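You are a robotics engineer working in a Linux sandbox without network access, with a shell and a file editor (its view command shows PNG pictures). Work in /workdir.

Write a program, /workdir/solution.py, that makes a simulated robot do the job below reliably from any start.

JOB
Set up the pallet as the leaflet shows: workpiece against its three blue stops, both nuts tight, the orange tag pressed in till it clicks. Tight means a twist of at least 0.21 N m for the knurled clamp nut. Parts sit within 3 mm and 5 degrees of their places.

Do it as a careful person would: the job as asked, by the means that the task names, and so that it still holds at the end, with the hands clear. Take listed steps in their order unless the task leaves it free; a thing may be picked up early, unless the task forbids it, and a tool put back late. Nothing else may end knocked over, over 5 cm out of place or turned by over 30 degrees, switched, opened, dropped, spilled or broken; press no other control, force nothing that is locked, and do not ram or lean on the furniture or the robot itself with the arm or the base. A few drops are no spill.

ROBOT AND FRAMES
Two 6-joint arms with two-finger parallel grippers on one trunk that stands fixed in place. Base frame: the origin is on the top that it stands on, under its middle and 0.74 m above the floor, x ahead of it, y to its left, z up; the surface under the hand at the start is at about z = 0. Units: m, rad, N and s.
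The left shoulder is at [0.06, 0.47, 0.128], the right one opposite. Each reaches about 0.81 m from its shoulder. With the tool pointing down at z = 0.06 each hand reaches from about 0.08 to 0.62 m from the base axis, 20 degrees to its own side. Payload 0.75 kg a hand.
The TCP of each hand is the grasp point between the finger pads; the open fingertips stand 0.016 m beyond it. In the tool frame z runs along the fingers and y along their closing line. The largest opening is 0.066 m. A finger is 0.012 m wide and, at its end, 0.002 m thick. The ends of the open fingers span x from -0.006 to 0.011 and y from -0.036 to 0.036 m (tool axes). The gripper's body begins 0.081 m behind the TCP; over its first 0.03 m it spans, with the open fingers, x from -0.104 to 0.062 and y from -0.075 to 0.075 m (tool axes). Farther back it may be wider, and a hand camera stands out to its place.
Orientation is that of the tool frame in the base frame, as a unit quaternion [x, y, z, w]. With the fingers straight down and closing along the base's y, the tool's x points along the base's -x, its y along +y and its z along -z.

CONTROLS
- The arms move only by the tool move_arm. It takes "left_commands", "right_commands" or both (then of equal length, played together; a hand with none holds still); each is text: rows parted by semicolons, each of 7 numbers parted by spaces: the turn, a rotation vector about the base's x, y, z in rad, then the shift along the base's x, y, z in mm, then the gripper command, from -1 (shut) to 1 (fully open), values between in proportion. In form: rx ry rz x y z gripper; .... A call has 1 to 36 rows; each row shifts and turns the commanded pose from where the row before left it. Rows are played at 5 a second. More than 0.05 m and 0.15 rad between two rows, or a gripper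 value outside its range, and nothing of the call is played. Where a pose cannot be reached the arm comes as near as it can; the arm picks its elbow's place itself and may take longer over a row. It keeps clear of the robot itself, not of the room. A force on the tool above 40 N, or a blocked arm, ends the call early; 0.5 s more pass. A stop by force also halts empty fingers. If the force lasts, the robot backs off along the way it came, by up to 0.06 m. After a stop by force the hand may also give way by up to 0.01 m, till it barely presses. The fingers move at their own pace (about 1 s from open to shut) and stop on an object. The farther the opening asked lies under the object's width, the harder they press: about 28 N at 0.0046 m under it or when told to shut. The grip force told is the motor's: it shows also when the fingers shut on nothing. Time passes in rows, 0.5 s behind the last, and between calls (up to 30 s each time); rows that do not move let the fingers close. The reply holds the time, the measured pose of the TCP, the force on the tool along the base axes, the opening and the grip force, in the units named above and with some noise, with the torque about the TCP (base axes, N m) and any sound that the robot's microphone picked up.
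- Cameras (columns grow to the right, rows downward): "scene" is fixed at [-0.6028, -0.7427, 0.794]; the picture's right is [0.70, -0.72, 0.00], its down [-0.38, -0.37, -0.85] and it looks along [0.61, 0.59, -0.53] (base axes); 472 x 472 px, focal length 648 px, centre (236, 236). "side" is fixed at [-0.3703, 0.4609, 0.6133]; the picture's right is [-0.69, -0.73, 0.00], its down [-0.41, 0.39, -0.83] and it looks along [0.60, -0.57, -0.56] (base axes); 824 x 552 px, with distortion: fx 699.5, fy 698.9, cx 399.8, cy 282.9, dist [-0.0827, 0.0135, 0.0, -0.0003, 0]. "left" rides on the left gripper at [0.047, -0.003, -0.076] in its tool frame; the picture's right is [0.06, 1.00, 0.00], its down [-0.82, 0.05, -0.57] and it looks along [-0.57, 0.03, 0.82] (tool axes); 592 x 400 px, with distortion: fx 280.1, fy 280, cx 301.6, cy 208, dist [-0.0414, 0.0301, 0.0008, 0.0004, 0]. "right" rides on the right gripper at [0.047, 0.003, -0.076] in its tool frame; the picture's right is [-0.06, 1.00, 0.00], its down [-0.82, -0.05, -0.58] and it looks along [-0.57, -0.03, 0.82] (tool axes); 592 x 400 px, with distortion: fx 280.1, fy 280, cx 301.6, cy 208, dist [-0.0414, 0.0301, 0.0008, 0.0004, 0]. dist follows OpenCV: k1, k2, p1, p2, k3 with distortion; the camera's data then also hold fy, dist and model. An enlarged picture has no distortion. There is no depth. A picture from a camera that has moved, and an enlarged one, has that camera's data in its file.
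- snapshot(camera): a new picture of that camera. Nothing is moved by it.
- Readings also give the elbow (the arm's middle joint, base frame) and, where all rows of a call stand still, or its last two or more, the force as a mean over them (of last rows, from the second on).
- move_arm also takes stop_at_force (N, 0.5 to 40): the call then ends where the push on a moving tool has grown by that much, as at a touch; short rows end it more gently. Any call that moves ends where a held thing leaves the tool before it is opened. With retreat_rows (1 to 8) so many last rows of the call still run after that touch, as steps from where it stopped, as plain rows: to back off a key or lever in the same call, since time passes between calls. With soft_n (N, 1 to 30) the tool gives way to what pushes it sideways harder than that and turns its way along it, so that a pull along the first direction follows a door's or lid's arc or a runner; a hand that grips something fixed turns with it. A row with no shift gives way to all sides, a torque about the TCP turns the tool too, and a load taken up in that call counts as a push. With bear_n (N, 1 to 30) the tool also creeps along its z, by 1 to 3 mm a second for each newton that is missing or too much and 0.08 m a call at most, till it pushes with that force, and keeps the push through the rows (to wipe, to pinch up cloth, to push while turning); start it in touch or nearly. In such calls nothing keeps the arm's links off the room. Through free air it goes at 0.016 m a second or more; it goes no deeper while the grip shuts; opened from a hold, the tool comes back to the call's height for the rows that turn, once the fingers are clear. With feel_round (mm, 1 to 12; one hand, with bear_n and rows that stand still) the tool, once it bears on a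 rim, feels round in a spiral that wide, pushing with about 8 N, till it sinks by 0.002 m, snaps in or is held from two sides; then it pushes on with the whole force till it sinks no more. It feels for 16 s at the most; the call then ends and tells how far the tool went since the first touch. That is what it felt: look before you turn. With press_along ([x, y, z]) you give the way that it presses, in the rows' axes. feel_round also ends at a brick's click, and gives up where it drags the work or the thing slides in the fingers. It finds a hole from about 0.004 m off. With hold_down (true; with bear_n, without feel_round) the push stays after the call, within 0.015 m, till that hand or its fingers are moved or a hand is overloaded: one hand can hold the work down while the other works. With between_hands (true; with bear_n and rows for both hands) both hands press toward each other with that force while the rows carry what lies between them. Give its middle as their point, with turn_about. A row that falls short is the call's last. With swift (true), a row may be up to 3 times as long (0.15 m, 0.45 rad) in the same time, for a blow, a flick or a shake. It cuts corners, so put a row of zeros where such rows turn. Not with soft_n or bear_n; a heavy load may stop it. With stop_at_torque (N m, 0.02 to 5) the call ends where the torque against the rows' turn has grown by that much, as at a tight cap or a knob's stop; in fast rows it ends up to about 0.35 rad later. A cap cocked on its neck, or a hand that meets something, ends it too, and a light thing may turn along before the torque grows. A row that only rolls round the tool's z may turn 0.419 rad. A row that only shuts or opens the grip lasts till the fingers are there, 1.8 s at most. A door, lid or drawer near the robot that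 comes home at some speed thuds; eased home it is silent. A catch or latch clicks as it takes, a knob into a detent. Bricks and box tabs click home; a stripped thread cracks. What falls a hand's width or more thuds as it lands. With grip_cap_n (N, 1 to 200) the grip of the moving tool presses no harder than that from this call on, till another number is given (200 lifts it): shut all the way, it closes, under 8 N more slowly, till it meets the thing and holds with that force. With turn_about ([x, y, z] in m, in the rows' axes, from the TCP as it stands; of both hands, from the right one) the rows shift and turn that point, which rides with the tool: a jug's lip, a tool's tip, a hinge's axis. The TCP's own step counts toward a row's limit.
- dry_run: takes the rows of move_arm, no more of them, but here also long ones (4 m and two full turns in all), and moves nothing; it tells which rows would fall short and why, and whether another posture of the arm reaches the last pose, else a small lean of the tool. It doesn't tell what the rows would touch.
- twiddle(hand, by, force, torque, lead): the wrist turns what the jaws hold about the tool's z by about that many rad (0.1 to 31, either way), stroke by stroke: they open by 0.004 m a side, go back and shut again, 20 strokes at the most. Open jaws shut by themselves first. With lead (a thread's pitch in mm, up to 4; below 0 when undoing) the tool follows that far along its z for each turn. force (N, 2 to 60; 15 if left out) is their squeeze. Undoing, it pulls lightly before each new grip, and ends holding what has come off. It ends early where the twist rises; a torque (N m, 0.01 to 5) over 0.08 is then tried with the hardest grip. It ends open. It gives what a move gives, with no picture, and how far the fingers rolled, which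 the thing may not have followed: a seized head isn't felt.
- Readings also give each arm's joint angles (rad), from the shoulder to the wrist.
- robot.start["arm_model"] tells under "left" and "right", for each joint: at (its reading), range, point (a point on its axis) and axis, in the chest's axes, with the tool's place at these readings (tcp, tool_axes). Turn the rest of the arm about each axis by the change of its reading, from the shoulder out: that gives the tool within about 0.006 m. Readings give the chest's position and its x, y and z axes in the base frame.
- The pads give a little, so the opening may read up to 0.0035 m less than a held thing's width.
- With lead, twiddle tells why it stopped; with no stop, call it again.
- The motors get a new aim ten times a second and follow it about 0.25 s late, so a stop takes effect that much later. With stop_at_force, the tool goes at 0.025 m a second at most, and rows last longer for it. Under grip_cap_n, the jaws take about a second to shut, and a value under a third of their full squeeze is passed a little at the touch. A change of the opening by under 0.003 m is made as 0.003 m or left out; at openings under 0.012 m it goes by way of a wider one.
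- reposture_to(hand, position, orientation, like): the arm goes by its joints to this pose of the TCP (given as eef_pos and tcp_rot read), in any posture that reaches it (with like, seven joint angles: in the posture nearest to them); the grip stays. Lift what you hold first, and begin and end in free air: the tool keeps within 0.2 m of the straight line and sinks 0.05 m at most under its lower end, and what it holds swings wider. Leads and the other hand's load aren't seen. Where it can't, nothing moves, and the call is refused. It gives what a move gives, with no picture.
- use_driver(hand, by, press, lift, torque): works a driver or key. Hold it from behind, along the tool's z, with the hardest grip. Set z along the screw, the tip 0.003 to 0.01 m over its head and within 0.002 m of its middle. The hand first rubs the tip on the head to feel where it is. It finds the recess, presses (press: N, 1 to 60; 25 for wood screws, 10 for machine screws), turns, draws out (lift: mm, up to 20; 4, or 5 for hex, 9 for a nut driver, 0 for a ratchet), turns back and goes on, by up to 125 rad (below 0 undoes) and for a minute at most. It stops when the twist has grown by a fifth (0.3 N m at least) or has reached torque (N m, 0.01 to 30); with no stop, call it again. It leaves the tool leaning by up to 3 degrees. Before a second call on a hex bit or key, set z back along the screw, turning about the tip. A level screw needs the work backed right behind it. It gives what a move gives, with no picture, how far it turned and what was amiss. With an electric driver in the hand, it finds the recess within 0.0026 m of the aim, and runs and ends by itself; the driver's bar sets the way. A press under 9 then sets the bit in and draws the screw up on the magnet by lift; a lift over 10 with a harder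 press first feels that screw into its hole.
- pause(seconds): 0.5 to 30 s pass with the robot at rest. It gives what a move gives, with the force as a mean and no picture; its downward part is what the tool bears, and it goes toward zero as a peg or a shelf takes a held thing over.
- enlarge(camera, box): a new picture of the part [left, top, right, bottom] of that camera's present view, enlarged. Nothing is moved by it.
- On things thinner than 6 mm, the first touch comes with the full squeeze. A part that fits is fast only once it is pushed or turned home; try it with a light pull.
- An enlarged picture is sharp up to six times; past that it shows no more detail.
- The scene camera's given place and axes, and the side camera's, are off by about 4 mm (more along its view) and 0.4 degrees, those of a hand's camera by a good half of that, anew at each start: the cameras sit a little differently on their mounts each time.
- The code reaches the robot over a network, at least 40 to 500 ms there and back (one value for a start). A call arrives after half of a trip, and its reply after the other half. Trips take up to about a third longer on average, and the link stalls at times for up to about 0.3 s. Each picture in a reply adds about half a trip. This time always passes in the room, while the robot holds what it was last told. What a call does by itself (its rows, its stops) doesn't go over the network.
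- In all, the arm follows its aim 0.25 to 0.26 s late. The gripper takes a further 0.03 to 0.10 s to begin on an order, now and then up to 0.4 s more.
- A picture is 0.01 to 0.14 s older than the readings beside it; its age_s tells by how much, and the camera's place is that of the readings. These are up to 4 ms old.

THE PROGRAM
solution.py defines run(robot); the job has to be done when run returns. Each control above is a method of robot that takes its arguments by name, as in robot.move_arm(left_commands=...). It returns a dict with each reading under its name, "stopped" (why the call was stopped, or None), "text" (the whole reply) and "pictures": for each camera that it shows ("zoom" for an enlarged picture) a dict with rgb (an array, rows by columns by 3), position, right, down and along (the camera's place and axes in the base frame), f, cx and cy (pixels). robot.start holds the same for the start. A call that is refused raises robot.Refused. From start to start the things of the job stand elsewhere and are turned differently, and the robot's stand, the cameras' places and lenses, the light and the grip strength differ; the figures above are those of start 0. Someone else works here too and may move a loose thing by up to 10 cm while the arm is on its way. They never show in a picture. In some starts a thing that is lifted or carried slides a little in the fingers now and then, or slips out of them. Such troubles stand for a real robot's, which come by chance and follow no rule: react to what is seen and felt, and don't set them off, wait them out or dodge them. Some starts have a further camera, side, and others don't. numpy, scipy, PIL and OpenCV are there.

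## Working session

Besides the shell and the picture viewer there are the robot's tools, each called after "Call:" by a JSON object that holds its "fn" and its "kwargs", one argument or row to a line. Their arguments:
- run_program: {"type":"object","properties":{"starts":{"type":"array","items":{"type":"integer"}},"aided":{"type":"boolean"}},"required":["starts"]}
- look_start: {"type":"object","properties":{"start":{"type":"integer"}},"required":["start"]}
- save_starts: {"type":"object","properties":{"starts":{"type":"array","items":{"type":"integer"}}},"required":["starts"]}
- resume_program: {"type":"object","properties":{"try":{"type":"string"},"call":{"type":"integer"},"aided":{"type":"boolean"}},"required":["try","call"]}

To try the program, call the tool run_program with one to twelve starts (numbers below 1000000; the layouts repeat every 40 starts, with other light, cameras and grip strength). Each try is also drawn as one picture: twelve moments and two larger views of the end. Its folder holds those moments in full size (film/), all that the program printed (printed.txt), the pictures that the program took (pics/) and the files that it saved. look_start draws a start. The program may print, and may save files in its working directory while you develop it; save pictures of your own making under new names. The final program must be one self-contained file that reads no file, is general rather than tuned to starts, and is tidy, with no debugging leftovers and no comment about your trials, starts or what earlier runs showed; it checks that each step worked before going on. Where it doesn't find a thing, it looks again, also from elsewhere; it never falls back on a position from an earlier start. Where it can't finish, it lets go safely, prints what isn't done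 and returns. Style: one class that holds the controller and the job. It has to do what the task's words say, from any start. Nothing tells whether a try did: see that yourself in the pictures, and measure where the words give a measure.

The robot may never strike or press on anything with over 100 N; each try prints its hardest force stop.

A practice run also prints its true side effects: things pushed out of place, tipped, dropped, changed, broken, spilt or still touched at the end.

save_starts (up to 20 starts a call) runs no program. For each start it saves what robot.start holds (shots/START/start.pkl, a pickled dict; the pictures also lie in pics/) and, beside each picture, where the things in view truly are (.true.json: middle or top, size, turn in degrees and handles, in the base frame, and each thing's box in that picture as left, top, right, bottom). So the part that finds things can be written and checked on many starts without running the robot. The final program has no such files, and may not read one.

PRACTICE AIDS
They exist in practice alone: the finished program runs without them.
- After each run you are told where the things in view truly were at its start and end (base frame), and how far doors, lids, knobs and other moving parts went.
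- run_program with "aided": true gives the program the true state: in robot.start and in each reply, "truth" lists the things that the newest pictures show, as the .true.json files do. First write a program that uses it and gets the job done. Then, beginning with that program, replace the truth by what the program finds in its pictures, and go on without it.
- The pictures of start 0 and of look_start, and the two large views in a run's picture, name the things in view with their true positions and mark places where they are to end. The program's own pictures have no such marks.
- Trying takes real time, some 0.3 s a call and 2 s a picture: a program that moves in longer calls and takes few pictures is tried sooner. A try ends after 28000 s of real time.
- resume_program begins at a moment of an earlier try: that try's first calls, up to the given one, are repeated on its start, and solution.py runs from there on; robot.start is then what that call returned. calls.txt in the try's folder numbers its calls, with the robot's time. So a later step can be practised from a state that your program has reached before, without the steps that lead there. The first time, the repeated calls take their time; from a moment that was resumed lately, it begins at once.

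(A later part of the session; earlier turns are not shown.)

View /tmp/a.png

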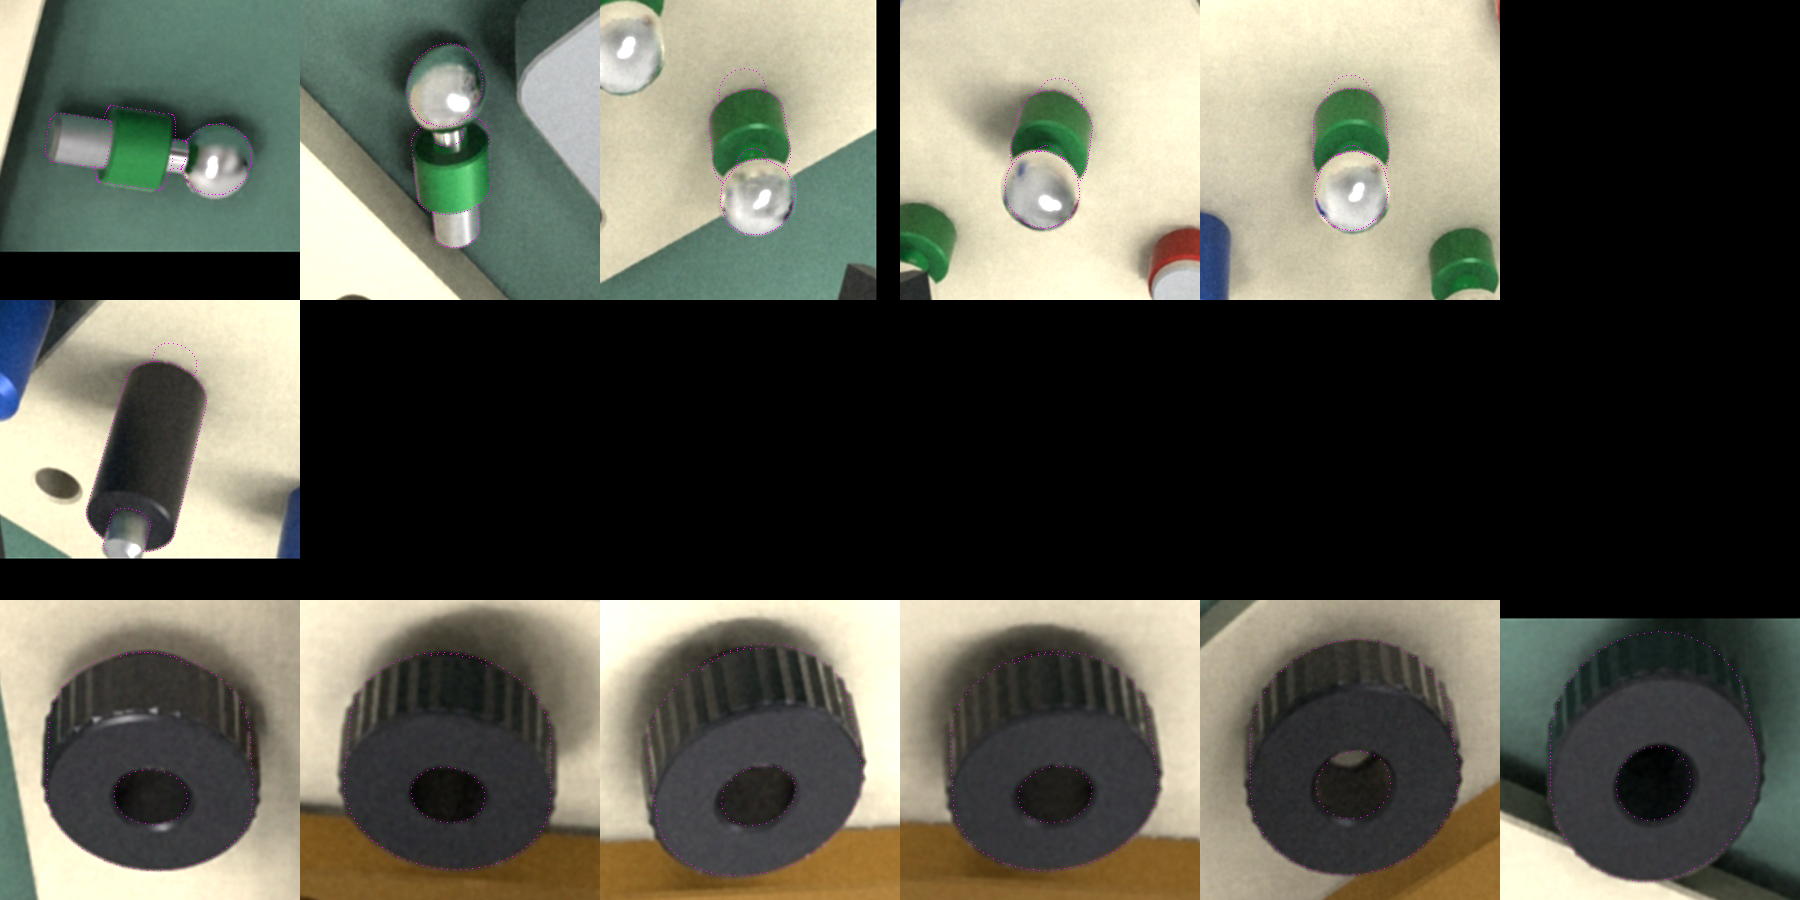

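```bash
cd /workdir; ls src dev; wc -l src/*
```

```text
dev:
a1.py
a10.py
a11.py
a2.py
a3.py
a4.py
a5.py
a6.py
a7.py
a8.py
a9.py
base0.py
cal.pkl
cal2.py
d1.py
dims.py
fake.py
kin.py
lib.py
mk.sh
old_m1.py
plot.py
spy.py
t_data.py
t_fric.py
t_ik.py
t_sur2.py
t_survey.py
truth.py

src:
m1_geom.py
m2_shapes.py
m3_things.py
m4_sight.py
m5_room.py
m6_find.py
m8_job.py
  174 src/m1_geom.py
  159 src/m2_shapes.py
   76 src/m3_things.py
  257 src/m4_sight.py
   97 src/m5_room.py
  125 src/m6_find.py
  227 src/m8_job.py
 1115 total
```

```bash
cd /workdir; cat src/m1_geom.py src/m2_shapes.py
```

```text
"""Set up a grid pallet as its leaflet shows, with two arms and their hand cameras.

Lengths are in millimetres and angles in radians. Poses are 4 x 4 matrices; most helpers also
take stacks of them.
"""
from functools import lru_cache
from types import SimpleNamespace as Record

import cv2
import numpy as np
from scipy.optimize import least_squares
from scipy.spatial import ConvexHull
from scipy.spatial.transform import Rotation

DEG = np.pi / 180
X, Y, Z = np.eye(3)
norm = np.linalg.norm


# ---------------------------------------------------------------- poses

def pose(rotation, position):
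    shape = np.broadcast_shapes(np.shape(rotation)[:-2], np.shape(position)[:-1])
    result = np.tile(np.eye(4), shape + (1, 1))
    result[..., :3, :3], result[..., :3, 3] = rotation, position
    return result


def shift(vector):
    return pose(np.eye(3), vector)


def turn(vector):
    rotation = Rotation.from_rotvec(np.reshape(vector, (-1, 3))).as_matrix()
    return pose(rotation.reshape(np.shape(vector) + (3,)), np.zeros(3))


def about(axis, angle):
    return turn(np.multiply.outer(angle, axis))


def along(axis, length):
    return shift(np.multiply.outer(length, axis))


def inverse(frame):
    back = np.swapaxes(frame[..., :3, :3], -1, -2)
    return pose(back, -(back @ frame[..., :3, 3:])[..., 0])


def carry(frame, points):
    """One point or rows of points, taken from the frame's axes into the outer ones."""
    if np.ndim(points) == 1:
        return frame[..., :3, :3] @ points + frame[..., :3, 3]
    return points @ np.swapaxes(frame[..., :3, :3], -1, -2) + frame[..., None, :3, 3]


def nudged(frame, step):
    """The frame, turned about its origin by step[:3] and shifted by step[3:], in outer axes."""
    return pose(turn(step[..., :3])[..., :3, :3] @ frame[..., :3, :3],
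                frame[..., :3, 3] + step[..., 3:])


def step_between(start, end):
    """The step for which nudged(start, step) is end."""
    rotation = end[..., :3, :3] @ np.swapaxes(start[..., :3, :3], -1, -2)
    vector = Rotation.from_matrix(rotation.reshape(-1, 3, 3)).as_rotvec()
    return np.concatenate([vector.reshape(rotation.shape[:-1]),
                           end[..., :3, 3] - start[..., :3, 3]], axis=-1)


def raised(frame, height):
    return along(Z, height) @ frame


def unit(vector):
    return vector / (norm(vector, axis=-1, keepdims=True) + 1e-12)


def angle_between(a, b):
    return np.arctan2(norm(np.cross(a, b), axis=-1), np.sum(a * b, axis=-1))


def swung(frame, direction):
    """The frame, turned about its origin the shortest way till its z runs in the direction."""
    axis = frame[:3, 2]
    return nudged(frame, np.r_[unit(np.cross(axis, direction)) * angle_between(axis, direction),
                               0, 0, 0])


def levelled(frame, height):
    return raised(swung(frame, Z), height - frame[2, 3])


def straight(start, end, count):
    """Poses evenly spread from one to the other, both included."""
    return nudged(start, np.outer(np.linspace(0, 1, count), step_between(start, end)))


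def tool_pose(position, yaw, lean=0.0):
    """Fingers down and the camera looking toward yaw; a lean above 0 lifts the camera."""
    return shift(position) @ about(Z, yaw) @ about(Y, np.pi + np.asarray(lean))


def grid(*ranges):
    """All combinations of the given values, one to a row."""
    return np.stack(np.meshgrid(*ranges, indexing="ij"), axis=-1).reshape(-1, len(ranges))


# ---------------------------------------------------------------- the arms

ELBOW_OFFSET, UPPER_ARM, FOREARM, WRIST_TO_TCP = 59.55, 300.0, 300.0, 199.8
FAULT_SPREAD = np.repeat([0.015, 0.05, 0.003, 3.5, 0.002, 1.7], 3)


def linkage(mirror, faults=np.zeros(18)):
    """An arm whose six joints, base and camera mount are off by the faults."""
    return Record(mirror=mirror, offsets=faults[..., :6],
                  base=nudged(shift([60, -470 * mirror, 128]), faults[..., 6:12]),
                  mount=nudged(np.eye(4), faults[..., 12:18]))


def link_poses(links, joints):
    """Poses of the upper arm, the forearm, the wrist and the tool."""
    waist, shoulder, elbow, roll, pitch, spin = np.moveaxis(joints + links.offsets, -1, 0)
    upper = links.base @ about(Z, links.mirror * waist) @ about(Y, shoulder)
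    fore = upper @ shift([ELBOW_OFFSET, 0, UPPER_ARM]) @ about(Y, elbow)
    wrist = fore @ along(Z, FOREARM) @ about(Z, links.mirror * roll) @ about(Y, pitch)
    return upper, fore, wrist, wrist @ about(Z, links.mirror * spin) @ along(Z, WRIST_TO_TCP)


def forward(links, joints):
    return link_poses(links, joints)[3]


def joints_for(links, tool):
    """Joint angles for a tool pose, elbow up and wrist bent down; a far pose stretches the arm."""
    tool = inverse(links.base) @ tool
    wrist = tool[..., :3, 3] - tool[..., :3, 2] * WRIST_TO_TCP
    upper, bend = np.hypot(ELBOW_OFFSET, UPPER_ARM), np.arctan2(ELBOW_OFFSET, UPPER_ARM)
    reach = np.clip(norm(wrist, axis=-1), 50, upper + FOREARM - 0.1)
    waist = np.arctan2(wrist[..., 1], wrist[..., 0])
    shoulder = (np.arctan2(norm(wrist[..., :2], axis=-1), wrist[..., 2]) - bend
                - np.arccos((upper ** 2 + reach ** 2 - FOREARM ** 2) / (2 * upper * reach)))
    elbow = np.pi + bend - np.arccos((upper ** 2 + FOREARM ** 2 - reach ** 2)
                                     / (2 * upper * FOREARM))
    rest = about(Y, -shoulder - elbow) @ about(Z, -waist) @ tool
    return np.stack([links.mirror * waist, shoulder, elbow,
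                     links.mirror * np.arctan2(rest[..., 1, 2], rest[..., 0, 2]),
                     np.arccos(np.clip(rest[..., 2, 2], -1, 1)),
                     links.mirror * np.arctan2(rest[..., 2, 1], -rest[..., 2, 0])],
                    axis=-1) - links.offsets


def calibrate(arms, loose):
    """Gives each arm the linkage that its sightings of the pallet show. While the pallet's own
    place is loose, this also tells the move that takes it to where it truly is."""
    spread = np.r_[FAULT_SPREAD, FAULT_SPREAD, np.array([0, 0, 0.1, 30, 30, 0]) * loose]
    records = [list(map(np.array, zip(*arm.sightings))) for arm in arms]

    def misses(scaled):
        values, result = scaled * spread, [scaled]
        for arm, faults, record in zip(arms, values[:36].reshape(2, 18), records):
            arm.links = linkage(arm.links.mirror, faults)
            if record:
                joints, cameras, weights = record
                errors = step_between(forward(arm.links, joints) @ arm.links.mount @ arm.lens,
                                      nudged(np.eye(4), values[36:]) @ cameras)
                result.append(np.einsum("kij,kj->ki", weights, errors).ravel())
        return np.concatenate(result)

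    best = least_squares(misses, np.zeros(42), loss="soft_l1", f_scale=2.5, ftol=1e-4).x
    misses(best)
    return nudged(np.eye(4), best[36:] * spread[36:])


# ---------------------------------------------------------------- shapes made of convex pieces

TABLE, CREAM, METAL, DIM, BLACK, BLUE, RED, GREEN, ORANGE, BROWN, OTHER, HIDDEN = range(12)
SIGHT_LINES = unit(grid(*[np.linspace(-1, 1, 5)] * 3))
SIGHT_LINES = np.unique(SIGHT_LINES[norm(SIGHT_LINES, axis=1) > 0.5].round(4), axis=0)


def circle(radius, centre=(0, 0), sides=32):
    angles = np.arange(sides) * 2 * np.pi / sides
    return np.c_[np.cos(angles), np.sin(angles)] * radius + centre


def rounded(length, width, radius, centre=(0, 0), sides=20):
    angles = (np.arange(sides) + 0.5) * 2 * np.pi / sides
    ring = np.c_[np.cos(angles), np.sin(angles)]
    return ring * radius + np.sign(ring) * [length / 2 - radius, width / 2 - radius] + centre


def at_height(outline, height):
    return np.c_[outline, np.full(len(outline), height)]


def piece(colour, corners, rough=None):
    """A convex piece. Sight lines and clearances go by its rough corners."""
    rough = np.asarray(corners if rough is None else rough, float)
    centre = (rough.min(axis=0) + rough.max(axis=0)) / 2
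    return Record(colour=colour, corners=np.asarray(corners, float), rough=rough, centre=centre,
                  radius=norm(rough - centre, axis=1).max(),
                  planes=np.unique(ConvexHull(rough).equations.round(3) + 0.0, axis=0))


def turned(colour, profile, centre=(0, 0), sides=32):
    """A piece from the lathe; the profile lists (radius, height)."""
    fine, rough = (np.vstack([at_height(circle(r, centre, n), z) for r, z in profile])
                   for n in (sides, min(sides, 12)))
    return piece(colour, fine, rough)


def slab(colour, outline, bottom, top):
    return piece(colour, np.vstack([at_height(outline, bottom), at_height(outline, top)]))


def box(colour, *spans):
    return piece(colour, grid(*spans))


def mark(colour, outline, height, facing=1, trust=1.0):
    """A patch or the mouth of a hole on a level face; the outline runs counterclockwise."""
    return Record(colour=colour, corners=at_height(outline, height), facing=facing, trust=trust)


def along_lines(starts, ends, spacing):
    """Evenly spread points on lines, and for each the number of its line."""
    counts = np.ceil(norm(ends - starts, axis=1) / spacing).astype(int)
    line = np.repeat(np.arange(len(starts)), counts)
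    share = (np.arange(len(line)) - np.repeat(np.cumsum(counts) - counts, counts) + 0.5)
    return starts[line] + (ends - starts)[line] * (share / counts[line])[:, None], line


def hull_edges(corners):
    """Both ends of each edge and the normals of the two faces that meet there."""
    hull = ConvexHull(corners)
    face, slot = np.nonzero(hull.neighbors > np.arange(len(hull.neighbors))[:, None])
    first, second = hull.equations[face, :3], hull.equations[hull.neighbors[face, slot], :3]
    real = np.sum(first * second, axis=1) < 0.9999
    starts, ends = (corners[hull.simplices[face, (slot + k) % 3]] for k in (1, 2))
    return starts[real], ends[real], first[real], second[real]


def edge_table(pieces, marks, spacing):
    """Points that may lie on an outline: they do where just one of their two faces is in view."""
    rows = []
    for item in pieces + marks:
        if any(item is patch for patch in marks):
            starts, ends = item.corners, np.roll(item.corners, -1, axis=0)
            first = np.tile(Z * item.facing, (len(starts), 1))
            second, outward, trust = first * 0, np.cross(ends - starts, Z), item.trust
        else:
            starts, ends, first, second = hull_edges(item.corners)
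            outward, trust = first + second, 0.5 if item.colour in (METAL, CREAM, OTHER) else 1.0
        points, line = along_lines(starts, ends, spacing)
        length = norm(ends - starts, axis=1) / np.bincount(line)
        rows.append([points, unit(ends - starts)[line], unit(outward)[line], first[line],
                     second[line], np.full(len(line), item.colour), trust * length[line]])
    names = "points", "tangents", "outward", "first", "second", "colours", "weights"
    return Record(**dict(zip(names, map(np.concatenate, zip(*rows)))))


def surface_points(corners, count):
    """Points spread over a hull, with their normals and the area that each stands for."""
    hull = ConvexHull(corners)
    a, b, c = np.moveaxis(corners[hull.simplices], 1, 0)
    areas = np.cumsum(norm(np.cross(b - a, c - a), axis=1) / 2)
    index = np.arange(count) + 0.5
    face = np.searchsorted(areas, index / count * areas[-1])
    u, v = np.sqrt(index * 0.7549 % 1)[:, None], (index * 0.5698 % 1)[:, None]
    points = (1 - u) * a[face] + u * ((1 - v) * b[face] + v * c[face])
    return points, hull.equations[face, :3], np.full(count, areas[-1] / count)


def spot_table(pieces, marks):
    """Coloured spots on a shape, and the area that each shows along each of the sight lines."""
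    rows = []
    for item in pieces:
        if item.colour != OTHER:
            count = int(np.clip(ConvexHull(item.corners).area ** 0.6 * 1.2, 20, 500))
            points, normals, areas = surface_points(item.corners, count)
            for patch in marks:
                ring = patch.corners[:, :2].astype(np.float32)
                covered = [cv2.pointPolygonTest(ring, (x, y), False) > 0 for x, y, _ in points]
                areas[covered & (abs(points[:, 2] - patch.corners[0, 2]) < 0.5)] = 0
            rows.append([points, normals, areas, np.full(count, item.colour)])
    for patch in marks:
        if patch.colour != OTHER:
            middle = patch.corners.mean(axis=0)
            points = middle + 0.6 * (patch.corners[::len(patch.corners) // 4][:4] - middle)
            area = cv2.contourArea(patch.corners[:, :2].astype(np.float32))
            rows.append([points, np.tile(Z * patch.facing, (4, 1)), np.full(4, area),
                         np.full(4, patch.colour)])
    points, normals, areas, colours = map(np.concatenate, zip(*rows))
    shown = np.array([areas * np.maximum(normals @ line, 0)
                      * ~shadowed(pieces, line * 1000, points) for line in SIGHT_LINES])
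    used = shown.max(axis=0) > 0
    return Record(points=points[used], colours=colours[used], shown=shown[:, used])


def shadowed(pieces, eye, points):
    """Which points have one of the pieces between them and the eye."""
    rays = points - eye
    lengths = norm(rays, axis=1)
    rays = rays / lengths[:, None]
    result = np.zeros(len(points), bool)
    for item in pieces:
        toward = item.centre - eye
        passing = toward @ toward - (rays @ toward) ** 2 < item.radius ** 2
        near = np.nonzero(passing & ~result)[0]
        if len(near):
            slope = rays[near] @ item.planes[:, :3].T + 1e-9
            cross = (-0.2 - item.planes[:, 3] - item.planes[:, :3] @ eye) / slope
            enter = np.where(slope < 0, cross, 0).max(axis=1)
            leave = np.where(slope > 0, cross, np.inf).min(axis=1)
            result[near] = enter < np.minimum(leave, lengths[near] - 1)
    return result


def shape(name, pieces, marks=(), spacing=1.0, trim=1.0, **traits):
    """A rigid shape with what is needed to see it and to keep clear of it."""
    marks = list(marks)
    rims = [along_lines(*hull_edges(item.rough)[:2], 7.0)[0] for item in pieces]
    points = np.vstack([item.rough for item in pieces] + rims)
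    points = points[np.unique((points / 2.5).round(), axis=0, return_index=True)[1]]
    centre = (points.min(axis=0) + points.max(axis=0)) / 2
    model = Record(name=name, pieces=pieces, points=points, trim=trim, centre=centre,
                   radius=norm(points - centre, axis=1).max(), **traits)
    if spacing:
        model.edges, model.spots = edge_table(pieces, marks, spacing), spot_table(pieces, marks)
    return model
```

```bash
cd /workdir; cat src/m3_things.py src/m4_sight.py
```

```text
# ---------------------------------------------------------------- the things of the job

PALLET_TOP, PITCH, STUD_TOP = 24.0, 30.0, 70.0
PALLET_ROWS = ("o.ooo.o", "..S.S..", "..o.o..", ".o.o.o.", "o.o.o.o")  # hole, plug or stud


def site(column, row):
    return np.array([(column - 4) * PITCH, (row - 3) * PITCH])


def pallet_shape():
    pieces, marks = [slab(METAL, rounded(220, 160, 8), -PALLET_TOP, 0)], []
    for row, signs in enumerate(PALLET_ROWS, 1):
        for column, sign in enumerate(signs, 1):
            centre = site(column, row)
            if sign == "S":
                pieces += [turned(BLACK, [(5, 0), (5, STUD_TOP - 1), (4, STUD_TOP)], centre),
                           turned(OTHER, [(8.5, 0), (8.5, 8)], centre)]
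            elif sign == "o":
                marks.append(mark(DIM, circle(5.6, centre), 0, trust=0.2))
            else:
                marks.append(mark(BROWN, circle(5.0, centre), 0, trust=2.0))
    plugs = np.array([patch.corners.mean(axis=0) for patch in marks if patch.colour == BROWN])
    return shape("pallet", pieces, marks, 2.0, colour=METAL, plugs=plugs, height=PALLET_TOP)


def tray_shapes():
    holes = np.delete(grid((-69, -23, 23, 69), (-46, 0, 46)), 9, axis=0)
    rack = shape("pin tray", [slab(CREAM, rounded(180, 134, 6), -21, 0)],
                 [mark(OTHER, circle(5.4, centre), 0) for centre in holes], 2.0,
                 colour=CREAM, height=21.0, holes=holes)
    tray = shape("clamp tray", [slab(CREAM, rounded(230, 150, 6), -13, 0)], (), 2.0,
                 colour=CREAM, height=13.0)
    return rack, tray


def part_shape(name, colour, pieces, marks=(), flat=False, **traits):
    """A loose part. Its origin is the middle of its seat, and its z points up once it is fitted.
    It is sought in each way that it may rest, about the heart of its main piece."""
    heart = pieces[0].centre
    angles = grid(np.arange(0, 360, 30), [0] if flat else [55, 90])
    angles = np.vstack([angles] + [[(0, 0), (0, 180)]] * (not flat)) * DEG
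    rests = about(Z, angles[:, 0]) @ about(Y, angles[:, 1]) @ shift(-heart)
    reverse = shift(heart) @ about(Z if flat else Y, np.pi) @ shift(-heart)
    return shape(name, pieces, marks, colour=colour, heart=heart, rests=rests, reverse=reverse,
                 flat=flat, **traits)


def part_shapes():
    def shank(colour=METAL):
        return turned(colour, [(4, -12), (5, -11), (5, 0)])

    sphere = [(7.5 * np.cos(a), 24.5 + 7.5 * np.sin(a)) for a in np.linspace(-80, 80, 9) * DEG]
    nose = np.array([(-39, -11), (28, -11), (38, -6), (38, 6), (28, 11), (-39, 11)])
    return {model.name: model for model in (
        part_shape("workpiece", METAL, [slab(METAL, rounded(100, 58, 3), 23, 24),
                                        slab(OTHER, rounded(100, 58, 3), 0, 23)],
                   [mark(OTHER, rounded(40, 29, 5, (-22, 7)), 24),
                    mark(OTHER, circle(12, (26, 7)), 24)], flat=True),
        part_shape("strap", BROWN, [slab(BROWN, nose, 0, 12)],
                   [mark(OTHER, circle(6.3), 12), mark(OTHER, circle(5.3, (-30, 0)), 12)], flat=True),
        part_shape("stop pin", BLUE, [turned(BLUE, [(8, 0), (8, 30), (6, 32)]), shank()]),
        part_shape("rest pad", RED, [turned(RED, [(10, 0), (10, 10)]),
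                                     turned(METAL, [(9, 10), (9, 13), (8, 14)]), shank()]),
        part_shape("datum ball", GREEN, [turned(GREEN, [(8, 0), (8, 13)]),
                                         turned(OTHER, [(3, 13), (3, 17)]), turned(METAL, sphere),
                                         shank()]),
        part_shape("tag", ORANGE, [turned(ORANGE, [(10, 0), (10, 13), (9, 14)]), shank(ORANGE)]),
        part_shape("heel post", BLACK, [turned(BLACK, [(9, 0), (9, 38)]),
                                        turned(METAL, [(4, 38), (4, 45), (2, 47)]), shank()]),
        part_shape("nut", BLACK, [turned(BLACK, [(14, 6), (14, 18)]),
                                  turned(BLACK, [(9, 0), (9, 6)])], [mark(OTHER, circle(5), 18)]),
        part_shape("washer", METAL, [turned(METAL, [(12, 0), (12, 5)])],
                   [mark(OTHER, circle(5.5), 5)]))}


# ---------------------------------------------------------------- seeing

TABLE_TINT = np.array([76.0, 100.0, 90.0])
HUES = {TABLE: (178, 230, 0.11), GREEN: (195, 250, 0.46), BLUE: (100, 165, 0.25),
        RED: (338, 380, 0.22), CREAM: (260, 320, 0.065), ORANGE: (302, 338, 0.36),
        BROWN: (255, 302, 0.27)}  # from and to in degrees, and the least saturation


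def evidence_table():
    """How much a pixel of each colour (columns) speaks for a surface of each colour (rows)."""
    table = np.full((12, 12), -0.5)
    table[:, [TABLE, CREAM]] = -1
    np.fill_diagonal(table, 1)
    table[:, HIDDEN] = table[OTHER] = 0
    table[[BLACK, METAL, DIM, DIM], [DIM, DIM, BLACK, METAL]] = 0.5, 0.4, 1, -0.3
    table[[METAL, ORANGE, GREEN], [CREAM, RED, BLACK]] = -0.7, 0, -0.2
    return table


EVIDENCE = evidence_table()


def table_colour(rgb):
    """The colour that the bench has in this picture, or None if little of it shows."""
    red, green, blue = np.moveaxis(cv2.blur(rgb, (5, 5))[::3, ::3].astype(float), -1, 0)
    bench = (green > 1.1 * red) & (green < 1.6 * red) & (green > 45) & (green > 0.92 * blue)
    return np.median(np.c_[red[bench], green[bench], blue[bench]], axis=0) \
        if bench.mean() > 0.02 else None


def colour_labels(rgb):
    level = np.log(np.maximum(rgb, 0) + 12)
    warm, cool, light = level[..., 0] - level[..., 1], level[..., 2] - level[..., 1], level.max(2)
    hue, saturation = (np.degrees(np.arctan2(cool, warm)) - 30) % 360 + 30, np.hypot(warm, cool)
    labels = np.where(light < 4.45, DIM, METAL).astype(np.uint8)
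    for colour, (start, end, least) in HUES.items():
        labels[(hue >= start) & (hue < end) & (saturation > least)] = colour
    labels[(light < 4.05) & (saturation < 0.2) & ((labels != TABLE) | (light < 3.8))] = BLACK
    return labels


def camera_of(picture):
    axes = Rotation.from_matrix(np.array([picture[k] for k in ("right", "down", "along")]).T)
    return pose(axes.as_matrix(), np.array(picture["position"]) * 1000)


def view_of(picture, cast):
    """The picture without distortion and colour cast, with its camera and colour labels."""
    rgb, centre = picture["rgb"].astype(np.float32), np.array([picture["cx"], picture["cy"]]) - 0.5
    if any(picture.get("dist", ())):
        lens, plain = (np.array([[picture["f"], 0, centre[0]], [0, fy, centre[1]], [0, 0, 1]])
                       for fy in (picture["fy"], picture["f"]))
        maps = cv2.initUndistortRectifyMap(lens, np.array(picture["dist"], float), None, plain,
                                           rgb.shape[1::-1], cv2.CV_32FC1)
        rgb = cv2.remap(rgb, *maps, cv2.INTER_CUBIC, borderMode=cv2.BORDER_REPLICATE)
    rgb = cv2.GaussianBlur(rgb / np.float32(cast), (0, 0), 0.7)
    bench = table_colour(rgb)
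    rgb *= 1.0 if bench is None else np.clip(TABLE_TINT[1] / bench[1], 0.8, 1.4)
    return Record(pose=camera_of(picture), rgb=rgb, labels=colour_labels(rgb), focal=picture["f"],
                  centre=centre)


def project(view, points):
    """Pixels and depths of points."""
    local = (points - view.pose[:3, 3]) @ view.pose[:3, :3]
    depth = np.maximum(local[..., 2], 1.0)
    return local[..., :2] / depth[..., None] * view.focal + view.centre, depth


def framed(view, pixels, border=0):
    height, width = view.labels.shape
    return ((pixels[..., 0] >= border) & (pixels[..., 0] < width - 1 - border)
            & (pixels[..., 1] >= border) & (pixels[..., 1] < height - 1 - border))


def labels_at(view, labels, points):
    pixels, _ = project(view, points)
    inside = framed(view, pixels)
    index = (pixels * inside[..., None] + 0.5).astype(int)
    return np.where(inside, labels[index[..., 1], index[..., 0]], HIDDEN)


def covered(view, frame, pieces, margin):
    """The pixels that the pieces cover, and those within a margin, given as an angle."""
    mask = np.zeros(view.labels.shape, np.uint8)
    for item in pieces:
        pixels, depth = project(view, carry(frame, item.rough))
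        if depth.max() > 1:
            hull = cv2.convexHull(np.clip(pixels, -2e4, 2e4).round().astype(np.int32))
            cv2.fillConvexPoly(mask, hull, 1)
            cv2.polylines(mask, [hull], True, 1, round(2 * margin * view.focal))
    return mask > 0


def hidden(eye, points, things):
    result, rays = np.zeros(len(points), bool), unit(points - eye)
    for thing in things:
        toward = carry(thing.pose, thing.model.centre) - eye
        if np.any(toward @ toward - (rays @ toward) ** 2 < thing.model.radius ** 2):
            back = inverse(thing.pose)
            result |= shadowed(thing.model.pieces, carry(back, eye), carry(back, points))
    return result


def match(model, frames, views, labels):
    """For each pose, how many square mm of colour agree with the pictures, less those that
    don't, and how many are in sight at all."""
    points, spots = carry(frames, model.spots.points), model.spots
    score, seen = np.zeros((2, len(frames)))
    for view, picture in zip(views, labels):
        toward = np.einsum("kij,ki->kj", frames[:, :3, :3], view.pose[:3, 3] - frames[:, :3, 3])
        areas = spots.shown[np.argmax(toward @ SIGHT_LINES.T, axis=1)]
        areas = areas * np.where(spots.colours == model.colour, 1.0, model.trim)
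        found = labels_at(view, picture, points)
        score += np.sum(areas * EVIDENCE[spots.colours, found], axis=1)
        seen += np.sum(areas * (found != HIDDEN), axis=1)
    return score, seen


def seek(model, guesses, spread, views, labels, rounds=7, crowd=160):
    """The pose near one of the guesses whose colours match best, by ever finer random tries."""
    dice = np.random.default_rng(0)
    best = np.reshape(guesses, (-1, 4, 4))
    for level in range(rounds):
        parents = best[np.arange(max(crowd, 12 * len(best))) % len(best)]
        tries = np.concatenate([best, nudged(parents, dice.normal(size=(len(parents), 6))
                                             * spread * 0.68 ** level)])
        score = match(model, tries, views, labels)[0]
        best = tries[np.argsort(-score)[:12]]
    return best[0]


def outline(view, thing, others):
    """The points of the thing's outline that the camera can see."""
    edges, eye = thing.model.edges, view.pose[:3, 3]
    toward = carry(inverse(thing.pose), eye) - edges.points
    index = np.nonzero((np.sum(edges.first * toward, axis=1) > 0)
                       != (np.sum(edges.second * toward, axis=1) > 0))[0]
    points = carry(thing.pose, edges.points[index])
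    keep = framed(view, project(view, points)[0], 4)
    keep &= labels_at(view, view.labels, points) != HIDDEN
    keep[keep] = ~hidden(eye, points[keep], others)
    index, points, axes = index[keep], points[keep], thing.pose[:3, :3]
    tangents, rays = edges.tangents[index] @ axes.T, unit(points - eye)
    across = np.cross(tangents, rays)
    across *= np.sign(np.sum(across * (edges.outward[index] @ axes.T), axis=1))[:, None]
    pixels, depth = project(view, points)
    flat = across @ view.pose[:3, :2]
    return Record(points=points, pixels=pixels, normals=unit(flat), colours=edges.colours[index],
                  slopes=across * (view.focal / depth / (norm(flat, axis=1) + 1e-9))[:, None],
                  weights=edges.weights[index] * norm(across, axis=1) * view.focal / depth)


def edge_offsets(view, line, reach):
    """How far out along its normal each outline point finds an edge, and how sure that is."""
    steps = np.arange(-2 * reach - 5, 2 * reach + 6) / 2
    where = (line.pixels[:, None] + line.normals[:, None] * steps[:, None]).astype(np.float32)
    profile = cv2.remap(view.rgb, where, None, cv2.INTER_LINEAR, borderMode=cv2.BORDER_REPLICATE)
    labels = cv2.remap(view.labels, where, None, cv2.INTER_NEAREST, borderValue=HIDDEN)
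    alike = np.maximum(EVIDENCE[line.colours[:, None], labels], 0)
    contrast = norm(profile[:, 3:] - profile[:, :-3], axis=2)
    contrast = (contrast[:, 2:-2][:, 1:] + contrast[:, 2:-2][:, :-1]) / 2
    before, peak, after = contrast[:, :-2], contrast[:, 1:-1], contrast[:, 2:]
    merit = (np.sqrt(peak) * (peak >= np.maximum(before, after)) * (0.4 + alike[:, 1:-9])
             * (1.6 - alike[:, 9:-1]) * np.exp(-(steps[5:-5] / reach) ** 2))
    best = np.arange(len(merit)), merit.argmax(axis=1)
    before, peak, after = before[best], peak[best], after[best]
    fine = np.clip((after - before) / (4 * peak - 2 * before - 2 * after + 1e-6), -0.5, 0.5)
    return steps[5:-5][best[1]] + fine / 2, np.clip((peak - 5) / 20, 0, 1) * (merit[best] > 0)


def stiffness(spread, frame=np.eye(4)):
    """The information matrix for a pose known to the given spreads about and along its axes."""
    axes = np.kron(np.eye(2), frame[:3, :3])
    return axes @ np.diag(1 / np.asarray(spread, float) ** 2) @ axes.T


def fit(views, things, loose, others=(), reaches=(6, 4, 2, 2)):
    """Moves the loose cameras and things, each given with the pose expected and how firmly,
    till the outlines of the things lie on edges. Each thing is told its support: the share of
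    its outline that found an edge. Returns the information matrix of the result."""
    slots = {id(item): slice(6 * k, 6 * k + 6) for k, (item, _, _) in enumerate(loose)}
    screens = list(things) + list(others)
    for reach in reaches:
        rows, offsets, weights, owners = [], [], [], []
        for view in views:
            for number, thing in enumerate(things):
                line = outline(view, thing, screens)
                if len(line.points):
                    offset, sure = edge_offsets(view, line, reach)
                    row = np.zeros((len(offset), 6 * len(loose)))
                    for item, sign in ((thing, 1), (view, -1)):
                        if id(item) in slots:
                            lever = line.points - item.pose[:3, 3]
                            row[:, slots[id(item)]] = sign * np.c_[np.cross(lever, line.slopes),
                                                                   line.slopes]
                    rows.append(row)
                    offsets.append(offset)
                    weights.append(np.c_[line.weights, sure])
                    owners.append(np.full(len(offset), number))
        firm, pull = np.zeros((6 * len(loose),) * 2), np.zeros(6 * len(loose))
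        for item, expected, matrix in loose:
            firm[slots[id(item)], slots[id(item)]] = matrix
            pull[slots[id(item)]] = matrix @ step_between(item.pose, expected)
        for thing in things:
            thing.support = thing.shown = 0.0
        if not rows:
            return firm
        rows, offsets, weights, owners = map(np.concatenate, (rows, offsets, weights, owners))
        step = np.zeros(len(pull))
        for scale in (reach / 2, reach / 3, reach / 4):
            trust = weights.prod(axis=1) / (1 + ((offsets - rows @ step) / scale) ** 2) ** 2
            information = firm + (rows.T * trust) @ rows
            step = np.linalg.solve(information, pull + rows.T @ (trust * offsets))
        for item, _, _ in loose:
            item.pose = nudged(item.pose, step[slots[id(item)]])
    good = weights[:, 0] * (weights[:, 1] > 0.2) * (abs(offsets - rows @ step) < 1)
    for number, thing in enumerate(things):
        thing.shown = weights[owners == number, 0].sum()
        thing.support = good[owners == number].sum() / (thing.shown + 1e-6)
    return information


def pallet_in(view, model):
    """The pallet, found anywhere in the view by the pattern of its brass plugs, or None."""
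    _, _, boxes, pixels = cv2.connectedComponentsWithStats(np.uint8(view.labels == BROWN))
    rays = np.c_[(pixels - view.centre) / view.focal, np.ones(len(pixels))] @ view.pose[:3, :3].T
    depth = (PALLET_TOP - view.pose[2, 3]) / np.minimum(rays[:, 2], -0.01)
    size = boxes[:, 2:4].max(axis=1) * depth / view.focal
    keep = (size > 5) & (size < 16) & (boxes[:, 4] > 0.5 * boxes[:, 2] * boxes[:, 3])
    pixels, spots = pixels[keep], (view.pose[:3, 3] + rays * depth[:, None])[keep] @ [1, 1j, 0]
    plugs = model.plugs @ [1, 1j, 0]
    if len(spots) < 6:
        return None
    i, j, a, b = grid(*[np.arange(n) for n in (len(spots), len(spots), len(plugs), len(plugs))]).T
    span = abs(plugs[b] - plugs[a])
    scale = (spots[j] - spots[i]) / (plugs[b] - plugs[a] + 1e-6)
    fair = np.nonzero((i < j) & (abs(abs(scale) - 1) < 0.15) & (span > 55) & (span < 130))[0][:6000]
    laid = spots[i[fair], None] + scale[fair, None] * (plugs - plugs[a[fair], None])
    misses = abs(laid[:, None] - spots[:, None])
    lens = np.array([[view.focal, 0, view.centre[0]], [0, view.focal, view.centre[1]], [0, 0, 1]])
    for miss in misses[np.argsort(np.minimum(misses.min(axis=2), 10).sum(axis=1))[:40:8]]:
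        near = miss.min(axis=1) < 7
        chosen = model.plugs[miss.argmin(axis=1)[near]]
        if len(np.unique(chosen, axis=0)) >= 6:
            solved, rotation, position = cv2.solvePnP(chosen, pixels[near], lens, None,
                                                      flags=cv2.SOLVEPNP_IPPE)
            if not solved or not np.isfinite(rotation).all():
                continue
            found = Record(model=model, pose=view.pose @ shift(position[:, 0]) @ turn(rotation[:, 0]))
            if found.pose[2, 2] > np.cos(15 * DEG) and abs(found.pose[2, 3] - PALLET_TOP) < 40:
                fit([view], [found], [(found, found.pose, stiffness([0.05] * 3 + [20] * 3))])
                if found.support > 0.72 and found.shown > 600:
                    return found
    return None
```

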